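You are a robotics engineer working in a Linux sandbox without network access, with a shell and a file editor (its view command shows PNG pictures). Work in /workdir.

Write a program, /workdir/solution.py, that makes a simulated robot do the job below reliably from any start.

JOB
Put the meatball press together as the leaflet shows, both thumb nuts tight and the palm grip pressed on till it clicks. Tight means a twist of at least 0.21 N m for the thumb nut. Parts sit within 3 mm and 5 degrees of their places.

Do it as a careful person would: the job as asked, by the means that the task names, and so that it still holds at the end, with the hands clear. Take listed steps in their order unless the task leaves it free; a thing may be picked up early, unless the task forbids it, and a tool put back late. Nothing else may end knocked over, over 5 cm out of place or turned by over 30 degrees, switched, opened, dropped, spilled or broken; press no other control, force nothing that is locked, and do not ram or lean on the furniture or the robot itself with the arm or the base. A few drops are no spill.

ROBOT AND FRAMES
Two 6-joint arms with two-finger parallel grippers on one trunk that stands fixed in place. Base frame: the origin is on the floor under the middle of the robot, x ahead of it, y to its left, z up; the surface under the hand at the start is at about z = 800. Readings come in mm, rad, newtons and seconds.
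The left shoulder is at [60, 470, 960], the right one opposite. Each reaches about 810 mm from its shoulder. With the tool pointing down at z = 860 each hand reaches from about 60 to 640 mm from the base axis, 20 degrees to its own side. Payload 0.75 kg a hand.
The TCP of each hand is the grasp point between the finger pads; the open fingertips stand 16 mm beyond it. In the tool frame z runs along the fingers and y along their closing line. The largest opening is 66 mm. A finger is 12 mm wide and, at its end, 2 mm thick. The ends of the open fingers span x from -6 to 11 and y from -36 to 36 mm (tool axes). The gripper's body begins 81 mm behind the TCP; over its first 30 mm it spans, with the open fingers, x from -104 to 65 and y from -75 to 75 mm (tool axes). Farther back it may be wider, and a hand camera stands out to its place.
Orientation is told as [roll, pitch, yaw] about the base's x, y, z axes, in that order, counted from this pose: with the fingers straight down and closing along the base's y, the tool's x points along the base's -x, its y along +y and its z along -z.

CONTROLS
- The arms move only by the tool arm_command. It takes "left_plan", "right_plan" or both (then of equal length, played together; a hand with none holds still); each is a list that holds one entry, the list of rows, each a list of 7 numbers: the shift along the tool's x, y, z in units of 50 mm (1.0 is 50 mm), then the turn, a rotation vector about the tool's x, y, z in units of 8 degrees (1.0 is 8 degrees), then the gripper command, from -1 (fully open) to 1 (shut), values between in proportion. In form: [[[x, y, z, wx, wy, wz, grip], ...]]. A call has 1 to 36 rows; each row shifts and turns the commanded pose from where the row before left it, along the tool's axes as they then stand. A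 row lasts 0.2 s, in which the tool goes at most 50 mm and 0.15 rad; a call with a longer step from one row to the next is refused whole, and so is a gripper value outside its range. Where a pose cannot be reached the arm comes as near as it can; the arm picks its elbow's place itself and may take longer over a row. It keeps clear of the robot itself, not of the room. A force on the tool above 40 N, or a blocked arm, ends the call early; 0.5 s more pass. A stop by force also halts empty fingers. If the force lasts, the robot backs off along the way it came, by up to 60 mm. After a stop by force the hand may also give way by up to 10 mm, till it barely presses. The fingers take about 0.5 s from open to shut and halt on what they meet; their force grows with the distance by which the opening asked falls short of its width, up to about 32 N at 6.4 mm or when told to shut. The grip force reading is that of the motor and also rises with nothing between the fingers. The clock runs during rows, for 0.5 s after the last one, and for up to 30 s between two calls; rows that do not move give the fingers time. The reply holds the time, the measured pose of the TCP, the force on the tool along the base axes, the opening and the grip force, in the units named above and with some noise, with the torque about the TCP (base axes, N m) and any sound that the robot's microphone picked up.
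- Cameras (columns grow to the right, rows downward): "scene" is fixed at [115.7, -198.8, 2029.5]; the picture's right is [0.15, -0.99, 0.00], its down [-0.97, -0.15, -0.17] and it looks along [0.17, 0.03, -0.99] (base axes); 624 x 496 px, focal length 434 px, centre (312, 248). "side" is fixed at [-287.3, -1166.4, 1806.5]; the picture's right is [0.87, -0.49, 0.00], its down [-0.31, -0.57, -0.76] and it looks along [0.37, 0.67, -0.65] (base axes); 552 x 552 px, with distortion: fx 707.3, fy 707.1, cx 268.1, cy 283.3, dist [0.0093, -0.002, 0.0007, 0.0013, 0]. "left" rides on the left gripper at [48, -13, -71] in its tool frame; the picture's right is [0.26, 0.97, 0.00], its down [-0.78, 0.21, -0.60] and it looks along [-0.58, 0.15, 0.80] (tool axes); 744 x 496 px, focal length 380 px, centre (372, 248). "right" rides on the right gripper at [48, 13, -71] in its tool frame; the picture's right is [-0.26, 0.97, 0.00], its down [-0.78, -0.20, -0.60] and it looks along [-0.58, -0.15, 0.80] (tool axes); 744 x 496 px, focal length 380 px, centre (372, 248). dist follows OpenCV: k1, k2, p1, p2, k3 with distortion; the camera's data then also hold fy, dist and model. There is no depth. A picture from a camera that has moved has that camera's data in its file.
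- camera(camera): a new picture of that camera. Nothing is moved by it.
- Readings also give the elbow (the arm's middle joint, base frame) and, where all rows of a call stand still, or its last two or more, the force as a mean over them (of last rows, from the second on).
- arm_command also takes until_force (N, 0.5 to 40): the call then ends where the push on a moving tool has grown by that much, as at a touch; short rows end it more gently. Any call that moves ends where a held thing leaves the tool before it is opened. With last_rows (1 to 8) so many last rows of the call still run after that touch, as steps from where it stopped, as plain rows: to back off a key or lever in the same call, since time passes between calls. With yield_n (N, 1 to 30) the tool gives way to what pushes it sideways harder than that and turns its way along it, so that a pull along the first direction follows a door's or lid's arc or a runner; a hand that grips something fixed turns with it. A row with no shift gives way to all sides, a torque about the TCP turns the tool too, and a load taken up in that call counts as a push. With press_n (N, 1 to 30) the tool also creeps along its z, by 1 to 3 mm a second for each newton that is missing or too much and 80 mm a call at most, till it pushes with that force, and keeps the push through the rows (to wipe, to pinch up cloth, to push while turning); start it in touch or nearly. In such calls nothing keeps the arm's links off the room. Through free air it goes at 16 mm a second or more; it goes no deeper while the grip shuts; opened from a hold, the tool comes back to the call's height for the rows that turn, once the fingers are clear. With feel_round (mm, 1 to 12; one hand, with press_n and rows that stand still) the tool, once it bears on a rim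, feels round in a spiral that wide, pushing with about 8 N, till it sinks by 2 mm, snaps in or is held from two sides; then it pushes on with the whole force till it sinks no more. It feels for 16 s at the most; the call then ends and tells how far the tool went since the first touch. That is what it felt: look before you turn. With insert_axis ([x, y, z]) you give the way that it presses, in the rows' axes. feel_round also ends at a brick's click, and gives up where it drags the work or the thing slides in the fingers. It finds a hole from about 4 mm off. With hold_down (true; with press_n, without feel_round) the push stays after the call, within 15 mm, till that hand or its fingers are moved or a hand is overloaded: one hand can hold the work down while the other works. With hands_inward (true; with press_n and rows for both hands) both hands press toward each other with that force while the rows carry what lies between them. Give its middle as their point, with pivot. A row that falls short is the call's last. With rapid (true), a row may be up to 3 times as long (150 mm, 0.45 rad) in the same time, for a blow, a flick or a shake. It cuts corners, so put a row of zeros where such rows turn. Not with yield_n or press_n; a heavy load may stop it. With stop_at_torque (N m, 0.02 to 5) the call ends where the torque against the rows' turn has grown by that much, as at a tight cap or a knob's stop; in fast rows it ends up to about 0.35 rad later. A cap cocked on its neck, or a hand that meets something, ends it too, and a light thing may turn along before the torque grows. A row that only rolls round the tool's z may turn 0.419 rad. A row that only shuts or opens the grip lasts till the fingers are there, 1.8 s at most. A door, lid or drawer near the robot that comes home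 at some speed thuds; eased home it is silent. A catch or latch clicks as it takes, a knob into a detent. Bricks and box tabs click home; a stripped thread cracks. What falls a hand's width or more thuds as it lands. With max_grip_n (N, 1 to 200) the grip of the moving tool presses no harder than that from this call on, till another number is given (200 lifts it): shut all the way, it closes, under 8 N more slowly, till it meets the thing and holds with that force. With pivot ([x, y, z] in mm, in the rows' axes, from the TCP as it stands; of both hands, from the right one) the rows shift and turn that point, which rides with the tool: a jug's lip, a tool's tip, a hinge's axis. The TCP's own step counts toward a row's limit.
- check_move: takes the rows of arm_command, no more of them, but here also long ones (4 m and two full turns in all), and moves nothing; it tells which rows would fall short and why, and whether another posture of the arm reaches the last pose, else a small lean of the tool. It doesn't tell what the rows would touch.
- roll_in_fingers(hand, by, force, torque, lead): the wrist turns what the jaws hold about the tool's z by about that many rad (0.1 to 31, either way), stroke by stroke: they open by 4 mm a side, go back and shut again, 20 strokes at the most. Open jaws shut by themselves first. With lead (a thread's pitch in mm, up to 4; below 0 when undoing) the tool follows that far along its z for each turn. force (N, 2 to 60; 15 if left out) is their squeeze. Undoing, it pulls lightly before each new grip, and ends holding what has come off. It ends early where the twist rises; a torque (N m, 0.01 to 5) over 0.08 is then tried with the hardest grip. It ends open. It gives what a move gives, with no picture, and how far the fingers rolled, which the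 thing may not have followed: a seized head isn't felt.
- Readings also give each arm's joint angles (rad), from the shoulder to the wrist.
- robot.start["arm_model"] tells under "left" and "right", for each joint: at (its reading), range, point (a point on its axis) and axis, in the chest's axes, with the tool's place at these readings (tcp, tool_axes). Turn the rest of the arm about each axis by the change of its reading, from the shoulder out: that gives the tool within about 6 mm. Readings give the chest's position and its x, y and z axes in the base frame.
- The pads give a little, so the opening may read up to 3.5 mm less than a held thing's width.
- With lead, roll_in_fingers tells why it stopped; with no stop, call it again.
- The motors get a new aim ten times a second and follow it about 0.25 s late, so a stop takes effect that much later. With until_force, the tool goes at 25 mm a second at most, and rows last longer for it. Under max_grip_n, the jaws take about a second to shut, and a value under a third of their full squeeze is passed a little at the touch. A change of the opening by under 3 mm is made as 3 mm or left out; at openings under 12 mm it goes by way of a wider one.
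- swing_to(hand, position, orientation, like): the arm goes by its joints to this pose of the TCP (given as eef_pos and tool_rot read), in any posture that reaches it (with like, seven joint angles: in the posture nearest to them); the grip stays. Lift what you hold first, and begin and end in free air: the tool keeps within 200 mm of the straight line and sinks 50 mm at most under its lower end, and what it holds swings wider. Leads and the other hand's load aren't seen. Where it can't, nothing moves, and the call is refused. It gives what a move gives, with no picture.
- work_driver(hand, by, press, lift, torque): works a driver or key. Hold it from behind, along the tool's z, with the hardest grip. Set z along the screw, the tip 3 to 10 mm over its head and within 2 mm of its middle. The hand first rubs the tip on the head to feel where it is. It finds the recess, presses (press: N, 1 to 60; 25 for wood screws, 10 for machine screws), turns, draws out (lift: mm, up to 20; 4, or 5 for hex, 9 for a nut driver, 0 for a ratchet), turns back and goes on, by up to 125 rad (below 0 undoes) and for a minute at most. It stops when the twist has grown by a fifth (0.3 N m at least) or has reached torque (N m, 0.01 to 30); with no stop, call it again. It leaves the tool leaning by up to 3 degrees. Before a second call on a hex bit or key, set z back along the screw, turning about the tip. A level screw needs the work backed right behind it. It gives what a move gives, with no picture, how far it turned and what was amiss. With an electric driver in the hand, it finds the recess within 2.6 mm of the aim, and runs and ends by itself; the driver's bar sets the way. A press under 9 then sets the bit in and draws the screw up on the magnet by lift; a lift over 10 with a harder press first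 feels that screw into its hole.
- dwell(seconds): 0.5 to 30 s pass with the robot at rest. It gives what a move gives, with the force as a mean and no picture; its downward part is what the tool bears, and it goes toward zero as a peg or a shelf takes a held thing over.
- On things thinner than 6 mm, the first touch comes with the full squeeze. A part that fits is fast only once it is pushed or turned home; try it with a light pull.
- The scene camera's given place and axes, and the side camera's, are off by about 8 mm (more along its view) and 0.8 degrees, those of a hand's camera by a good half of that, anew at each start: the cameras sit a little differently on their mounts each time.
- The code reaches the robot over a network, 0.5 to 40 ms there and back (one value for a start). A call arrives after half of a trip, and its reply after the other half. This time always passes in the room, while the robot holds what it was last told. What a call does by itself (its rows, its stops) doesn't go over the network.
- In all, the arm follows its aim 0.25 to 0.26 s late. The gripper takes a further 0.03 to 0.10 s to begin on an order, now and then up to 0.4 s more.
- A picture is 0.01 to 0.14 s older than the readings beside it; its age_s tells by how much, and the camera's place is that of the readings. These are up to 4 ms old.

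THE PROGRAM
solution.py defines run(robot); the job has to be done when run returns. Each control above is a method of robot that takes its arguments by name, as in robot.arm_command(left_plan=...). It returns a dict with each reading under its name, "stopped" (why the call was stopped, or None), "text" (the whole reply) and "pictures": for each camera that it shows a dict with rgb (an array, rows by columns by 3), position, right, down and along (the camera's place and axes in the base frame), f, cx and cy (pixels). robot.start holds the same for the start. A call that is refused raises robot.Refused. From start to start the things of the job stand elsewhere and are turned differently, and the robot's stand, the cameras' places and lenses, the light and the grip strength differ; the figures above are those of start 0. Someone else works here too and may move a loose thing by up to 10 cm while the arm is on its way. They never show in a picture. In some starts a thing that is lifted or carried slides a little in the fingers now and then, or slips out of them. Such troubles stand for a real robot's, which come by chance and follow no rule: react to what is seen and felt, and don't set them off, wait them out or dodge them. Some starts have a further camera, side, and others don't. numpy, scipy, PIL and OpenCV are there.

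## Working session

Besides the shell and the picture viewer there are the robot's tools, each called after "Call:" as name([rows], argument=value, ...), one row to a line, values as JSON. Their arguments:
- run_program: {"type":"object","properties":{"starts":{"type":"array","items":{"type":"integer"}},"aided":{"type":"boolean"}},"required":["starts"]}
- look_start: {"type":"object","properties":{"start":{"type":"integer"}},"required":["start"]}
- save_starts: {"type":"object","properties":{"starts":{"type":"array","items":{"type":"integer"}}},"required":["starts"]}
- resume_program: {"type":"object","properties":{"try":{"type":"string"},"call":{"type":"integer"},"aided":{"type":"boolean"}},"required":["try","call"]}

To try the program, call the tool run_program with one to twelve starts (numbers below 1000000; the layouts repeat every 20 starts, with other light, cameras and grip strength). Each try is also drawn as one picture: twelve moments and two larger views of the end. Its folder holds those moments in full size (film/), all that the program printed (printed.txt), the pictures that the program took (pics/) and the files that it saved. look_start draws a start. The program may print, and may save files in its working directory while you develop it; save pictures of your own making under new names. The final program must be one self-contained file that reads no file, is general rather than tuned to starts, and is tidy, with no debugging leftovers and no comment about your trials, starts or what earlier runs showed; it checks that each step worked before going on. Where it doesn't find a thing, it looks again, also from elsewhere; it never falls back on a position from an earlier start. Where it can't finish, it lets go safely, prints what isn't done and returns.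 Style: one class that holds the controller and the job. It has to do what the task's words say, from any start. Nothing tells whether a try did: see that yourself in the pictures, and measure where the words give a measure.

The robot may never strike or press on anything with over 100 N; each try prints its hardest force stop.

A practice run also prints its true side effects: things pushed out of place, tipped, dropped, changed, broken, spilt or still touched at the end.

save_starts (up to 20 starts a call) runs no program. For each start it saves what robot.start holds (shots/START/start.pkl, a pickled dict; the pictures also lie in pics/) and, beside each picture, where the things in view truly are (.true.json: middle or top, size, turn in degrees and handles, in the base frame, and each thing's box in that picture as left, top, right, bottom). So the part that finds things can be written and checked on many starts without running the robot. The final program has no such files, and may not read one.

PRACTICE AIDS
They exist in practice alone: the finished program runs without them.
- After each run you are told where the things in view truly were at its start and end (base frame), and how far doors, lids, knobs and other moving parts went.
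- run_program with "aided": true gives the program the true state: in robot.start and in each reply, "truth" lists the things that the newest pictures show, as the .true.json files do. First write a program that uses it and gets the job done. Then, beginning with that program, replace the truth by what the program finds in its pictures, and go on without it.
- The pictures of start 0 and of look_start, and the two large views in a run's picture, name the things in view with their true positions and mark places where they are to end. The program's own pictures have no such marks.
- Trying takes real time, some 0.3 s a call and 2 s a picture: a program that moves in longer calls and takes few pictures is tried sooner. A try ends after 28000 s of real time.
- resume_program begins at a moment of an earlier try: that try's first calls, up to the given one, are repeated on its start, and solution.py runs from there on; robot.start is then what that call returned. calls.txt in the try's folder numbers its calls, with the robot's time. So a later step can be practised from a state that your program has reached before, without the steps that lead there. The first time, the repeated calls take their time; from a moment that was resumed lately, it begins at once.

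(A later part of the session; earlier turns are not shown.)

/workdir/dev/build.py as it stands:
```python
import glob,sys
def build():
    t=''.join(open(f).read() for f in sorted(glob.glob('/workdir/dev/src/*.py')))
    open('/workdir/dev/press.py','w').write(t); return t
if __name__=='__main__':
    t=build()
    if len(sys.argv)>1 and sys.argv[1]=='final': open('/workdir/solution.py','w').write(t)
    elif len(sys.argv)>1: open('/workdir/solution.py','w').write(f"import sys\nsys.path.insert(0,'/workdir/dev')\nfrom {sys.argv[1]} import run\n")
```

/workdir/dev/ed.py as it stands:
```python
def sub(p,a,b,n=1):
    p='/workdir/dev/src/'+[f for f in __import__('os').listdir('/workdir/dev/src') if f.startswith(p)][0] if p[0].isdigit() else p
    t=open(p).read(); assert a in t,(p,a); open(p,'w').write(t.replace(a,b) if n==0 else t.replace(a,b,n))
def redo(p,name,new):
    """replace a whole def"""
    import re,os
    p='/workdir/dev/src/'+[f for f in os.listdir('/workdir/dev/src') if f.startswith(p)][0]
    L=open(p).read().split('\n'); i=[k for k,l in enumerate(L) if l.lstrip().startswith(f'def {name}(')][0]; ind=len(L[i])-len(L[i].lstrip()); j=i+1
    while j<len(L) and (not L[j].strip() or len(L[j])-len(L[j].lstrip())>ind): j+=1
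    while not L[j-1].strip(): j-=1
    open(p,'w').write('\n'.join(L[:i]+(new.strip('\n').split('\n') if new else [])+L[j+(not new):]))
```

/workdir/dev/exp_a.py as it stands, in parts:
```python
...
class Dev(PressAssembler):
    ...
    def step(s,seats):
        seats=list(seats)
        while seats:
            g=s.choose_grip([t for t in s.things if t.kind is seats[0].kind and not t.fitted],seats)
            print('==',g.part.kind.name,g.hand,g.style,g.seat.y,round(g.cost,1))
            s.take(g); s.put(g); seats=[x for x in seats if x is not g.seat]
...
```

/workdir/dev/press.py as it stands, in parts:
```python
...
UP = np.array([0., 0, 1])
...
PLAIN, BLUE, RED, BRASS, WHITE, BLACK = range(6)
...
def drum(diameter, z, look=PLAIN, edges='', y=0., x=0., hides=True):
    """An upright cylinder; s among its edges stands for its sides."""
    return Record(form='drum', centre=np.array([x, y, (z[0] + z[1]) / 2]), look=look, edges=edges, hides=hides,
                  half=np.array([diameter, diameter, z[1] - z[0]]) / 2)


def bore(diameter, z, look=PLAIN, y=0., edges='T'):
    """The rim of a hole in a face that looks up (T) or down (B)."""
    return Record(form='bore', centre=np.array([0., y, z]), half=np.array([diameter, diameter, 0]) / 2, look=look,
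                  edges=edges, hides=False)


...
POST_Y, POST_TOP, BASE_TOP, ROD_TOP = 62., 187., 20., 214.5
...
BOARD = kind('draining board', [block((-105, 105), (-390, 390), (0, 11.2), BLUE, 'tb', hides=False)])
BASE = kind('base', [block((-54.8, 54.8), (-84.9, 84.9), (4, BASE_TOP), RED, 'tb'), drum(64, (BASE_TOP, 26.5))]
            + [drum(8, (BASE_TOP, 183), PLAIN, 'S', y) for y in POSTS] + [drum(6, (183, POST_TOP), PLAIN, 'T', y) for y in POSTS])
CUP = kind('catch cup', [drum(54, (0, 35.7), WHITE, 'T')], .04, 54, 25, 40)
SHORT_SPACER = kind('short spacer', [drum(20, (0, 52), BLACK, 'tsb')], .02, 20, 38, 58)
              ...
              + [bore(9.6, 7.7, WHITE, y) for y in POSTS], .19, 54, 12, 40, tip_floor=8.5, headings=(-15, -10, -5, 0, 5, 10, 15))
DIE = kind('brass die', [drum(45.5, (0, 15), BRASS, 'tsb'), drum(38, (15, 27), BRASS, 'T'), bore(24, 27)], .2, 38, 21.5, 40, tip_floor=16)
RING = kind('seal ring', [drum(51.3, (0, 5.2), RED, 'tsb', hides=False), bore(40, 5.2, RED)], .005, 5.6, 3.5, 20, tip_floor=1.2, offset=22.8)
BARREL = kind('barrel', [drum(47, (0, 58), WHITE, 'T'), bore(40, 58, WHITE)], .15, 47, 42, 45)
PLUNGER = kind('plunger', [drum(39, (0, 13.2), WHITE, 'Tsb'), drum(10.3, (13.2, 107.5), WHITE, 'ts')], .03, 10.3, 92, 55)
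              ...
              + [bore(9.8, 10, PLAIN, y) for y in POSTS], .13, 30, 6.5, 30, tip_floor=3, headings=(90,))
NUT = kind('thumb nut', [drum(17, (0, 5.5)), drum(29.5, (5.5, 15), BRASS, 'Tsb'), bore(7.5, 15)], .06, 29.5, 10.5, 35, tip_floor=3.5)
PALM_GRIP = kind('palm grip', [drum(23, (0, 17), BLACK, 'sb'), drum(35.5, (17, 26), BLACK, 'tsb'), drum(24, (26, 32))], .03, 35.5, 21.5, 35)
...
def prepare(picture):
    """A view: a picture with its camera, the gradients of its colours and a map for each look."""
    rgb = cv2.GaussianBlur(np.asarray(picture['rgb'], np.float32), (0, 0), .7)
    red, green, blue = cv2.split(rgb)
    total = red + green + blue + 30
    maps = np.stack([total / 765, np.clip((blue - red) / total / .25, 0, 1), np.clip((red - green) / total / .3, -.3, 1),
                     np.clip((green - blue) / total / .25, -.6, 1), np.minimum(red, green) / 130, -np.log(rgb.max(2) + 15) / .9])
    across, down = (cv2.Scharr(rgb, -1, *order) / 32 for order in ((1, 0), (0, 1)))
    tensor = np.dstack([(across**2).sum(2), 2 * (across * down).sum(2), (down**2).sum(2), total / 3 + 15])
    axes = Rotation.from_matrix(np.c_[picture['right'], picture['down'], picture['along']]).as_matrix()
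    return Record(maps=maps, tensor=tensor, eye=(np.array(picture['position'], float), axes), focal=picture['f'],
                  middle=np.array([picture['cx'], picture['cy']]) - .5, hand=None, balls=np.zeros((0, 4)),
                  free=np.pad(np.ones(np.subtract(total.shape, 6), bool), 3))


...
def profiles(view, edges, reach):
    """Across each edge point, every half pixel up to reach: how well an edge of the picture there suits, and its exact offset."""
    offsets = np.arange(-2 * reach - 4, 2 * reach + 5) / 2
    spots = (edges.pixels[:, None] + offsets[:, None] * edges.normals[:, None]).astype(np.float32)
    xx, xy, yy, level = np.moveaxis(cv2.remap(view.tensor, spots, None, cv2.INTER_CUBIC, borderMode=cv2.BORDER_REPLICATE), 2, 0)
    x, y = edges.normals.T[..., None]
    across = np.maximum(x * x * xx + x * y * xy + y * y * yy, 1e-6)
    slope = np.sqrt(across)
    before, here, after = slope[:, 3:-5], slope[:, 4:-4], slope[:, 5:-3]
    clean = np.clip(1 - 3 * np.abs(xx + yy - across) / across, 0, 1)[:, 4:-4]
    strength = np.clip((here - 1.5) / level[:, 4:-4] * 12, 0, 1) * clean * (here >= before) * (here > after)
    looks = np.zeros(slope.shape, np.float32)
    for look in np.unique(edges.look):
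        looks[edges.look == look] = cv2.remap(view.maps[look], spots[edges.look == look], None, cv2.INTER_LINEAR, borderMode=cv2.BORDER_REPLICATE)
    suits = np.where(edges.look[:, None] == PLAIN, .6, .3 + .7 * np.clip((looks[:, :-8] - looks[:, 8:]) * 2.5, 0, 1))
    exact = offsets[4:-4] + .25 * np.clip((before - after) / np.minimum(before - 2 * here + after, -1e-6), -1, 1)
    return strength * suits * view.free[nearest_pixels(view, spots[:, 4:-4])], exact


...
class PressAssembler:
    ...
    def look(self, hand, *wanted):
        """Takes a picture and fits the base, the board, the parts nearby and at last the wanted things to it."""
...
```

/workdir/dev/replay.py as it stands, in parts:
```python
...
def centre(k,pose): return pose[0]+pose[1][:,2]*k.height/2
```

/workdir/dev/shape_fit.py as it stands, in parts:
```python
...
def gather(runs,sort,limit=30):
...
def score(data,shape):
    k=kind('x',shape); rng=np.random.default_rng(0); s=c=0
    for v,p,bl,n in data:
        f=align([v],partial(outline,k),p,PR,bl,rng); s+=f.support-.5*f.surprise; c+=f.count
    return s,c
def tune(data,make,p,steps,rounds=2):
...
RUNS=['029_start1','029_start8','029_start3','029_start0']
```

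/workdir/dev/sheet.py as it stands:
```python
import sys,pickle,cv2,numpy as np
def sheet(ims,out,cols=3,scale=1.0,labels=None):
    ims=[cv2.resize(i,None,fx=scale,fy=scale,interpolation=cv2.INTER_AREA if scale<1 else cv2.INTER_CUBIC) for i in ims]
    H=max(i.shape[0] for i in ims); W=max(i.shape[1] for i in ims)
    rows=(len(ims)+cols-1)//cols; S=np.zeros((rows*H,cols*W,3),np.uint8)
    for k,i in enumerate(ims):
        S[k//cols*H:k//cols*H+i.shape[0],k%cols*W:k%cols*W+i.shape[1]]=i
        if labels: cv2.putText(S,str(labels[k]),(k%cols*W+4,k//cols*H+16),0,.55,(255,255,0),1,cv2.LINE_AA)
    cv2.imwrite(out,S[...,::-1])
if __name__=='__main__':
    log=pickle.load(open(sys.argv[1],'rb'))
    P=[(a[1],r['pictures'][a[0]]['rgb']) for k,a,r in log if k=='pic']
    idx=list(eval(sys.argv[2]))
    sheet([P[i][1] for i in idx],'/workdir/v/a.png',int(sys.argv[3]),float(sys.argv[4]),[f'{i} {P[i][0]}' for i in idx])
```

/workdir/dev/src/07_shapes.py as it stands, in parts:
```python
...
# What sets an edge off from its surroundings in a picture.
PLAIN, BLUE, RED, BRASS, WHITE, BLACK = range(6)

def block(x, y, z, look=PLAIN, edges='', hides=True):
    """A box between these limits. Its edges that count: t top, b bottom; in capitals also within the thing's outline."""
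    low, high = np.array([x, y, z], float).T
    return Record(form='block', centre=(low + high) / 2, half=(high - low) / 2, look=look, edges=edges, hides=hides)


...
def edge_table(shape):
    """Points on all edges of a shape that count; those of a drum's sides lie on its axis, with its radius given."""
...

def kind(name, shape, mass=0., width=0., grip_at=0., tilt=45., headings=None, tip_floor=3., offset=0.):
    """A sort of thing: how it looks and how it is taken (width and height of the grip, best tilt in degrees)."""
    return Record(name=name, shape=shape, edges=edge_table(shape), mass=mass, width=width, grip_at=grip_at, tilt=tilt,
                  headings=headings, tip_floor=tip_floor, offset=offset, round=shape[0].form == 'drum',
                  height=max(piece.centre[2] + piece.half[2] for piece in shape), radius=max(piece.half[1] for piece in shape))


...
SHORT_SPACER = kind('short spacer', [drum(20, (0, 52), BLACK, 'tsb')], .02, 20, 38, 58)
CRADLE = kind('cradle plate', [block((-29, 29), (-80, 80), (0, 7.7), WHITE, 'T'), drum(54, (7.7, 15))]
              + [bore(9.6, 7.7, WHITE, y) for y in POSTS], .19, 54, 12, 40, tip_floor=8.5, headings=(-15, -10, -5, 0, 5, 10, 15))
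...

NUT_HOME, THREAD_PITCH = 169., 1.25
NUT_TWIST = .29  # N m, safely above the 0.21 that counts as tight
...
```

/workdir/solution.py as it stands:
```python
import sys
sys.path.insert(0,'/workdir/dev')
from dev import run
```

```bash
cd /workdir/dev; export OPENBLAS_NUM_THREADS=1; python3 - <<'EOF'
from ed import *
sub('07',"[drum(54, (0, 35.7), WHITE, 'T')]","[drum(54.5, (.6, 34.5), PLAIN, 'sb'), drum(54.5, (34.5, 36), WHITE, 'T'), bore(50, 36, WHITE)]")
sub('07',"[drum(45.5, (0, 15), BRASS, 'tsb'), drum(38, (15, 27), BRASS, 'T'), bore(24, 27)], .2, 38, 21.5, 40, tip_floor=16)",
 "[drum(45.5, (.8, 13.8), BRASS, 'tsb'), drum(42.5, (0, 15)), drum(38.8, (15, 26), BRASS, 'Ts'), drum(36.3, (26, 27), BRASS, 'T'),\n                         bore(28, 27)], .2, 38.8, 22.5, 40, tip_floor=17.5)")
sub('07',"[drum(47, (0, 58), WHITE, 'T'), bore(40, 58, WHITE)]","[drum(48, (0, 56), PLAIN, 'sb'), drum(47.3, (56, 58), WHITE, 'T'), bore(40, 58, WHITE)]")
sub('07',"[drum(17, (0, 5.5)), drum(29.5, (5.5, 15), BRASS, 'Tsb'), bore(7.5, 15)], .06,","[drum(17.3, (0, 6), BRASS, 'sb'), drum(29.8, (6, 14.3), BRASS, 'Tsb'), drum(27.6, (14.3, 15), BRASS, 'T'), bore(8.4, 15)],\n           .06,")
sub('07',"(4, BASE_TOP), RED, 'tb'), drum(64, (BASE_TOP, 26.5))]","(4, BASE_TOP - .8), RED, 'tb'), drum(64, (BASE_TOP, 26.5))]")
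EOF
python3 build.py; python3 off.py 029_start1 '[315,318,322,326,337,343]' 330 3 | tail -6
```

```text
  #315 r B- 45/55/s6 at(2.6,-314.8,28.2) e(1.6,-2.8,-0.8) t1/0
  #318 r B- 28/33/s10 at(1.9,-311.6,29.2) e(0.9,0.4,0.2) t1/0
  #322 r B- 34/36/s1 at(1.4,-313.5,73.2) e(0.4,-1.5,0.2) t1/1
  #326 l B56/87/s1 27/17/s3 at(-0.3,-1.2,141.4) e(0.7,-1.2,0.4) t1/2 brass die:11/4/s0!
  #337 l B52/84/s1 30/20/s1 at(-0.9,-0.4,129) e(-0.9,-0.4,-1) t1/2
  #343 r B35/28/s1 41/47/s7 at(0.3,-0.7,128.6) e(0.3,0.3,-0.4) t1/0
```

View /workdir/v/a.png

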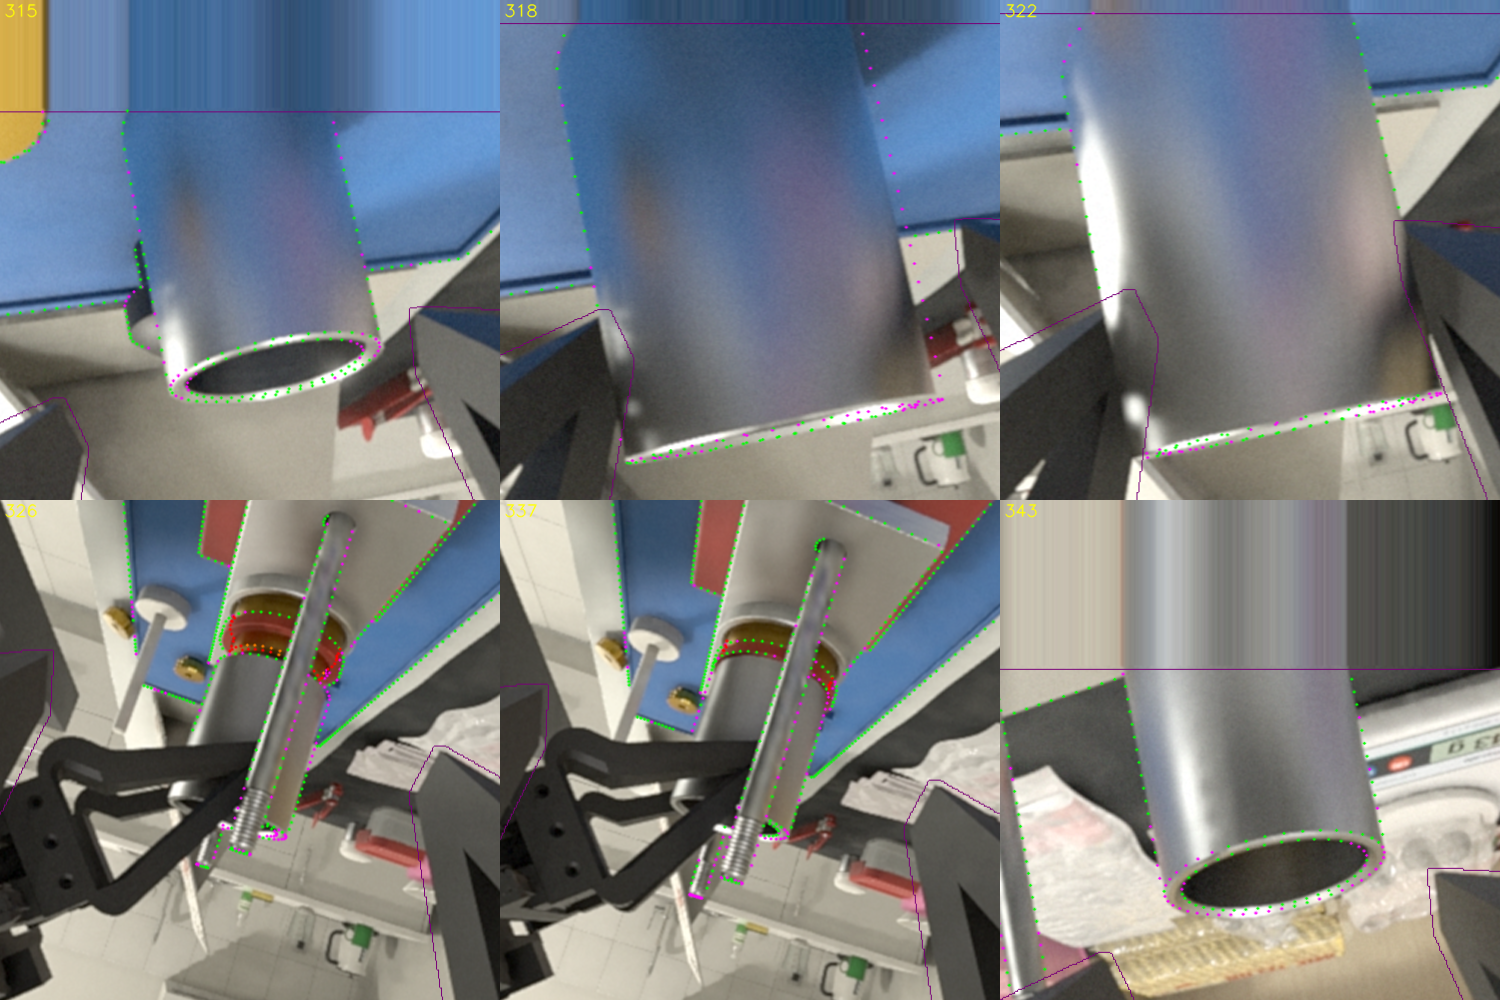

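```bash
cd /workdir/dev; export OPENBLAS_NUM_THREADS=1; cat > t1.py <<'EOF'
from shape_fit import *
d=gather(RUNS,BARREL,24)
mk=lambda D,T,B,H:[drum(D,(0,H-1),PLAIN,'sb'),drum(T,(H-1,H),WHITE,'T'),bore(B,H,WHITE)]
for D in (44,45,46,47,48): print(D,np.round(score(d,mk(D,D,40,58))))
tune(d,mk,[46,46,40,58],.6)
del d
d=gather(RUNS,LONG_SPACER,20); print(len(d),np.round(score(d,LONG_SPACER.shape)))
tune(d,lambda D,z0,H,B:[drum(D,(z0,H),WHITE,'tsb'),bore(B,H,WHITE)],[20,0,79,11],.4)
EOF
cat > t2.py <<'EOF'
from shape_fit import *
d=gather(RUNS,PLUNGER,20); print(len(d),np.round(score(d,PLUNGER.shape)))
tune(d,lambda D,z0,z1,R,H:[drum(D,(z0,z1),WHITE,'Tsb'),drum(R,(z1,H),WHITE,'ts')],[39,0,13.2,10.3,107.5],.4)
del d
d=gather(RUNS,PALM_GRIP,20); print(len(d),np.round(score(d,PALM_GRIP.shape)))
tune(d,lambda a,z0,D,z1,T,H:[drum(a,(0,z0),BLACK,'sb'),drum(D,(z0,z1),BLACK,'tsb'),drum(T,(z1,H),BLACK,'t')],[23,17,35.5,26,24,32],.6)
EOF
(timeout 550 python3 t1.py > t1.out 2>&1 & timeout 550 python3 t2.py > t2.out 2>&1; wait); cat t1.out t2.out
```

```text
44 [ 715. 2848.]
45 [ 749. 2811.]
46 [ 804. 2756.]
47 [ 902. 2815.]
48 [ 932. 2789.]
start [46, 46, 40, 58] [ 804. 2756.]
[47.8, 47.2, 40, 58] [ 942. 2797.]
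[48.1, 46.9, 40, 58] [ 946. 2790.]
20 [ 667. 1167.]
start [20, 0, 79, 11] [ 667. 1167.]
[20, 0.4, 79, 11.8] [ 680. 1187.]
[20, 0.6, 79, 11.4] [ 691. 1220.]
22 [ 723. 1229.]
start [39, 0, 13.2, 10.3, 107.5] [ 723. 1229.]
[40.2, 0.4, 13.2, 10.3, 107.1] [ 735. 1253.]
[40.0, 0.6, 13.2, 10.1, 107.1] [ 739. 1249.]
11 [225. 442.]
start [23, 17, 35.5, 26, 24, 32] [265. 602.]
[23, 17.6, 35.5, 26.6, 23.4, 31.4] [305. 586.]
[23, 17.6, 35.5, 26.6, 24.0, 31.4] [308. 588.]
```

```bash
cd /workdir/dev; export OPENBLAS_NUM_THREADS=1; python3 - <<'EOF'
from ed import *
import re
p='src/07_shapes.py'; t=open(p).read()
a=t.index("def kind("); b=t.index("NUT_HOME, THREAD_PITCH")
t=t[:a]+'''def kind(name, shape, mass=0., width=0., grip_at=0., tilt=45., tip_floor=3., headings=None, offset=0., lies=(), reversible=False):
    """A sort of thing: how it looks, how it is taken (width and height of the grip, best tilt, lowest place of the fingertips)
    and how far its axis leans in each way that it can lie after a fall. These angles are in degrees."""
    height = max(piece.centre[2] + piece.half[2] for piece in shape)
    return Record(name=name, shape=shape, edges=edge_table(shape), mass=mass, width=width, grip_at=grip_at, tilt=tilt, tip_floor=tip_floor,
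                  headings=headings, offset=offset, lies=lies, reversible=reversible, round=shape[0].form == 'drum', height=height,
                  middle=UP * height / 2, radius=max(piece.half[1] for piece in shape))


POST_Y, POST_TOP, POST_SHOULDER, BASE_TOP, ROD_TOP = 62., 187., 168.5, 20., 214.5
TABLE_Z, BOARD_FLOOR = 800., 9.
POSTS = (POST_Y, -POST_Y)
APPROACH = 50.
BOARD_REGION = np.array([420, 0, TABLE_Z]), (220, 220)  # the middle of the table in front of the robot, and how far round it

BOARD = kind('draining board', [block((-105, 105), (-390, 390), (0, 11.2), BLUE, 'tb', hides=False)])
BASE = kind('base', [block((-54.8, 54.8), (-84.9, 84.9), (4, 19.2), RED, 'tb'), drum(64, (19.2, 26.5))]
            + [drum(8, (19.2, 183), PLAIN, 'S', y) for y in POSTS] + [drum(6, (183, POST_TOP), PLAIN, 'T', y) for y in POSTS])
CUP = kind('catch cup', [drum(54.5, (.6, 34.5), STEEL, 'sb'), drum(54.5, (34.5, 36), WHITE, 'T'), bore(50, 36, WHITE)],
           .04, 54, 25, 40, lies=(90, 180))
SHORT_SPACER = kind('short spacer', [drum(20, (0, 52), BLACK, 'tsb')], .02, 20, 38, 58, lies=(90,), reversible=True)
CRADLE = kind('cradle plate', [block((-29, 29), (-80, 80), (0, 7.7), WHITE, 'TB'), drum(54, (7.7, 15))] + [bore(9.6, 7.7, WHITE, y) for y in POSTS],
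              .19, 54, 12, 40, 8.5, headings=range(-15, 16, 5), lies=(180,))
DIE = kind('brass die', [drum(45.5, (.8, 13.8), BRASS, 'tsb'), drum(42.5, (0, 15)), drum(38.8, (15, 26), BRASS, 'Ts'),
                         drum(36.3, (26, 27), BRASS, 'T'), bore(28, 27)], .2, 38.8, 22.5, 40, 17.5, lies=(90, 180))
RING = kind('seal ring', [drum(51.3, (0, 5.2), RED, 'tsb', hides=False), bore(40, 5.2, RED)], .005, 5.6, 3.5, 20, 1.2, offset=22.8)
BARREL = kind('barrel', [drum(47.4, (0, 57), STEEL, 'sb'), drum(47.2, (57, 58), WHITE, 'T'), bore(40, 58, WHITE), bore(40, 0, WHITE, edges='B')],
              .15, 47, 42, 45, lies=(90,), reversible=True)
PLUNGER = kind('plunger', [drum(39.5, (.3, 13.2), WHITE, 'Tsb'), drum(10.2, (13.2, 107.3), WHITE, 'ts')], .03, 10.2, 92, 55, lies=(99,))
LONG_SPACER = kind('long spacer', [drum(20, (.3, 79), WHITE, 'tsb'), bore(11.4, 79, WHITE), bore(11.4, .3, WHITE, edges='B')],
                   .03, 20, 62, 55, lies=(90,), reversible=True)
BRIDGE = kind('bridge bar', [block((-15, 15), (-80, 80), (0, 10), RED, 'tb'), bore(12.2, 10)] + [bore(9.8, 10, PLAIN, y) for y in POSTS],
              .13, 30, 6.5, 30, headings=(90,))
NUT = kind('thumb nut', [drum(17.3, (0, 6), BRASS, 'sb'), drum(29.8, (6, 14.3), BRASS, 'Tsb'), drum(27.6, (14.3, 15), BRASS, 'T'), bore(8.4, 15)],
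           .06, 29.5, 10.5, 35, 3.5, lies=(45, 90, 180))
PALM_GRIP = kind('palm grip', [drum(23, (0, 17.5), BLACK, 'sb'), drum(35.5, (17.5, 26.5), BLACK, 'tsb'), drum(24, (26.5, 31.5), BLACK, 't')],
                 .03, 35.5, 21.5, 35, lies=(78, 180))


def seat(sort, z, *gates, y=0., sinks=0.):
    """Where on the base a part is let go, how far it sinks then, and what guides it there, each with the height where that begins."""
    return Record(kind=sort, y=y, z=z, sinks=sinks, gates=gates, drop=gates[0][1] - z, part=None)


def leaflet_seats():
    """The seats of the parts, step by step."""
    posts = (BASE, POST_TOP), (BASE, POST_SHOULDER)
    return [[seat(CUP, BASE_TOP, (BASE, 26.5))], [seat(SHORT_SPACER, BASE_TOP, *posts, y=y) for y in POSTS], [seat(CRADLE, 72, *posts)],
            [seat(DIE, 80, (CRADLE, 87))], [seat(RING, 106, (DIE, 107), sinks=11)], [seat(BARREL, 100, (DIE, 107))],
            [seat(PLUNGER, 107, (BARREL, 158))], [seat(LONG_SPACER, 80, *posts, y=y) for y in POSTS],
            [seat(BRIDGE, 159, (PLUNGER, ROD_TOP), *posts)], [seat(NUT, 176, posts[0], y=y) for y in POSTS],
            [seat(PALM_GRIP, 202.5, (PLUNGER, ROD_TOP), sinks=2)]]


'''+t[b:]
t=t.replace("PLAIN, BLUE, RED, BRASS, WHITE, BLACK = range(6)","PLAIN, STEEL, BLUE, RED, BRASS, WHITE, BLACK = range(7)")
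t=t.replace("WHITE, 'TB'), drum(54","WHITE, 'T'), drum(54")
open(p,'w').write(t)
sub('08',"""    maps = np.stack([total / 765, np.clip((blue - red) / total / .25, 0, 1), np.clip((red - green) / total / .3, -.3, 1),""",
"""    blueness = np.clip((blue - red) / total / .25, 0, 1)
    maps = np.stack([total / 765, -blueness, blueness, np.clip((red - green) / total / .3, -.3, 1),""")
sub('08',"edges.look[:, None] == PLAIN, .6,","edges.look[:, None] <= STEEL, .6,")
EOF
python3 build.py; cat t_det.py; cat replay.py | head -40
```

```text
from replay import *
for run in sys.argv[1:]:
    t0=time.time(); b,views,c,log=survey(run); t1=time.time(); miss=b.find(ALL,views); T=[t for t in log[0][2]['truth'] if t['name'] in KINDS]
    print(run,f'{t1-t0:.1f}s {time.time()-t1:.1f}s','dy %.1f'%(b.base.pose[0]-b.board.pose[0])[1],'missing',[m.name for m in miss],'sur',' '.join(f'{f.surprise:.0f}{"" if f.good or f.count<15 else "!"}' for v in views for f in v.fits))
    loc=lambda k,pose:(centre(k,pose)-b.base.pose[0])@b.base.pose[1]+[*c,809]
    out=[]
    for k in {k.name:k for k in ALL}.values():
        tr=[t for t in T if KINDS[t['name']] is k]; F=[f for f in b.last_fits if f.kind is k]; s=k.name[:2]+k.name.split()[-1][:2]
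        for t in tr:
            f=min(F,key=lambda f:np.linalg.norm(loc(k,f.pose)-t['centre']),default=None); d=loc(k,f.pose)-t['centre'] if f else np.full(3,99)
            tilt=np.degrees(np.arccos(f.pose[1][2,2])) if f else 0
            s+=f' {f.merit*100:.0f}({d[0]:.0f},{d[1]:.0f},{d[2]:.0f}{f",t{tilt:.0f}/"+str(t["tilt"]) if tilt>2 or t["tilt"] else ""})'.replace('-0','0') if np.linalg.norm(d)<12 else ' NONE'
        bad=[f.merit for f in F if all(np.linalg.norm(loc(k,f.pose)-t['centre'])>12 for t in tr)]
        out.append(s+f' x{max(bad,default=0)*100:.0f}')
    print('   ',' | '.join(out),flush=True)
import pickle,time,sys
from press import *
from sheet import sheet
np.set_printoptions(precision=2,suppress=True,linewidth=200,sign=' ')
KINDS={'catch cup':CUP,'short spacer':SHORT_SPACER,'cradle plate':CRADLE,'brass die':DIE,'seal ring':RING,'press barrel':BARREL,'press plunger':PLUNGER,'long spacer':LONG_SPACER,'bridge bar':BRIDGE,'thumb nut':NUT,'palm grip':PALM_GRIP}
def load(run): return pickle.load(open(f'/workdir/runs/{run}/log.pkl','rb'))
def draw(rgb,view,fits,scale=1):
    im=cv2.resize((255*(rgb/255.)**.75).astype(np.uint8),None,fx=scale,fy=scale,interpolation=cv2.INTER_CUBIC)
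    c,_=cv2.findContours(cv2.resize(view.free.astype(np.uint8),im.shape[1::-1],interpolation=0),cv2.RETR_LIST,cv2.CHAIN_APPROX_NONE); cv2.drawContours(im,c,-1,(120,0,120),1)
    for f in fits:
        if hasattr(f,'edges'):
            for u,w in zip(f.edges.pixels,f.shares):
                cv2.circle(im,tuple((((u+.5)*scale-.5)*16).astype(int)),16,((0,255,0) if w>.2 else (255,0,255)) if getattr(f,'good',1) else (255,128,0),-1,cv2.LINE_AA,4)
    return im
def survey(run,verbose=True,ims=None):
    log=load(run); fake=Record(start=log[0][2]); b=PressAssembler(fake); T=log[0][2]['truth']
    c=np.array([t for t in T if t['name']=='press base'][0]['centre'][:2]); rng=np.random.default_rng(1)
    e=rng.normal(0,12,2); yaw=spin(2,rng.normal(0,.012))
    b.board=b.new_thing(BOARD,(np.r_[c+e,800],yaw),[3,3,.05,1e-4,1e-4,.005]); b.base=b.new_thing(BASE,(np.r_[c+e+rng.normal(0,2,2),809],yaw),[3,3,.1,3e-4,3e-4,.02])
    b.loosen([b.board,b.base],[14,14,0,0,0,.014]); views=[]
    for k,a,r in log:
        if k=='arm_command': b.reply=r
        if k=='camera' and a['camera']!='scene' and len(views)<NV:
            fake.camera=lambda camera:r; h=a['camera']; v=b.view_from(h); views.append(v); v.rgb=r['pictures'][h]['rgb']
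    b.study(views)
    return b,views,c,log
NV=12
ALL=[CUP,SHORT_SPACER,SHORT_SPACER,CRADLE,DIE,RING,BARREL,PLUNGER,LONG_SPACER,LONG_SPACER,BRIDGE,NUT,NUT,PALM_GRIP]
def centre(k,pose): return pose[0]+pose[1][:,2]*k.height/2
```

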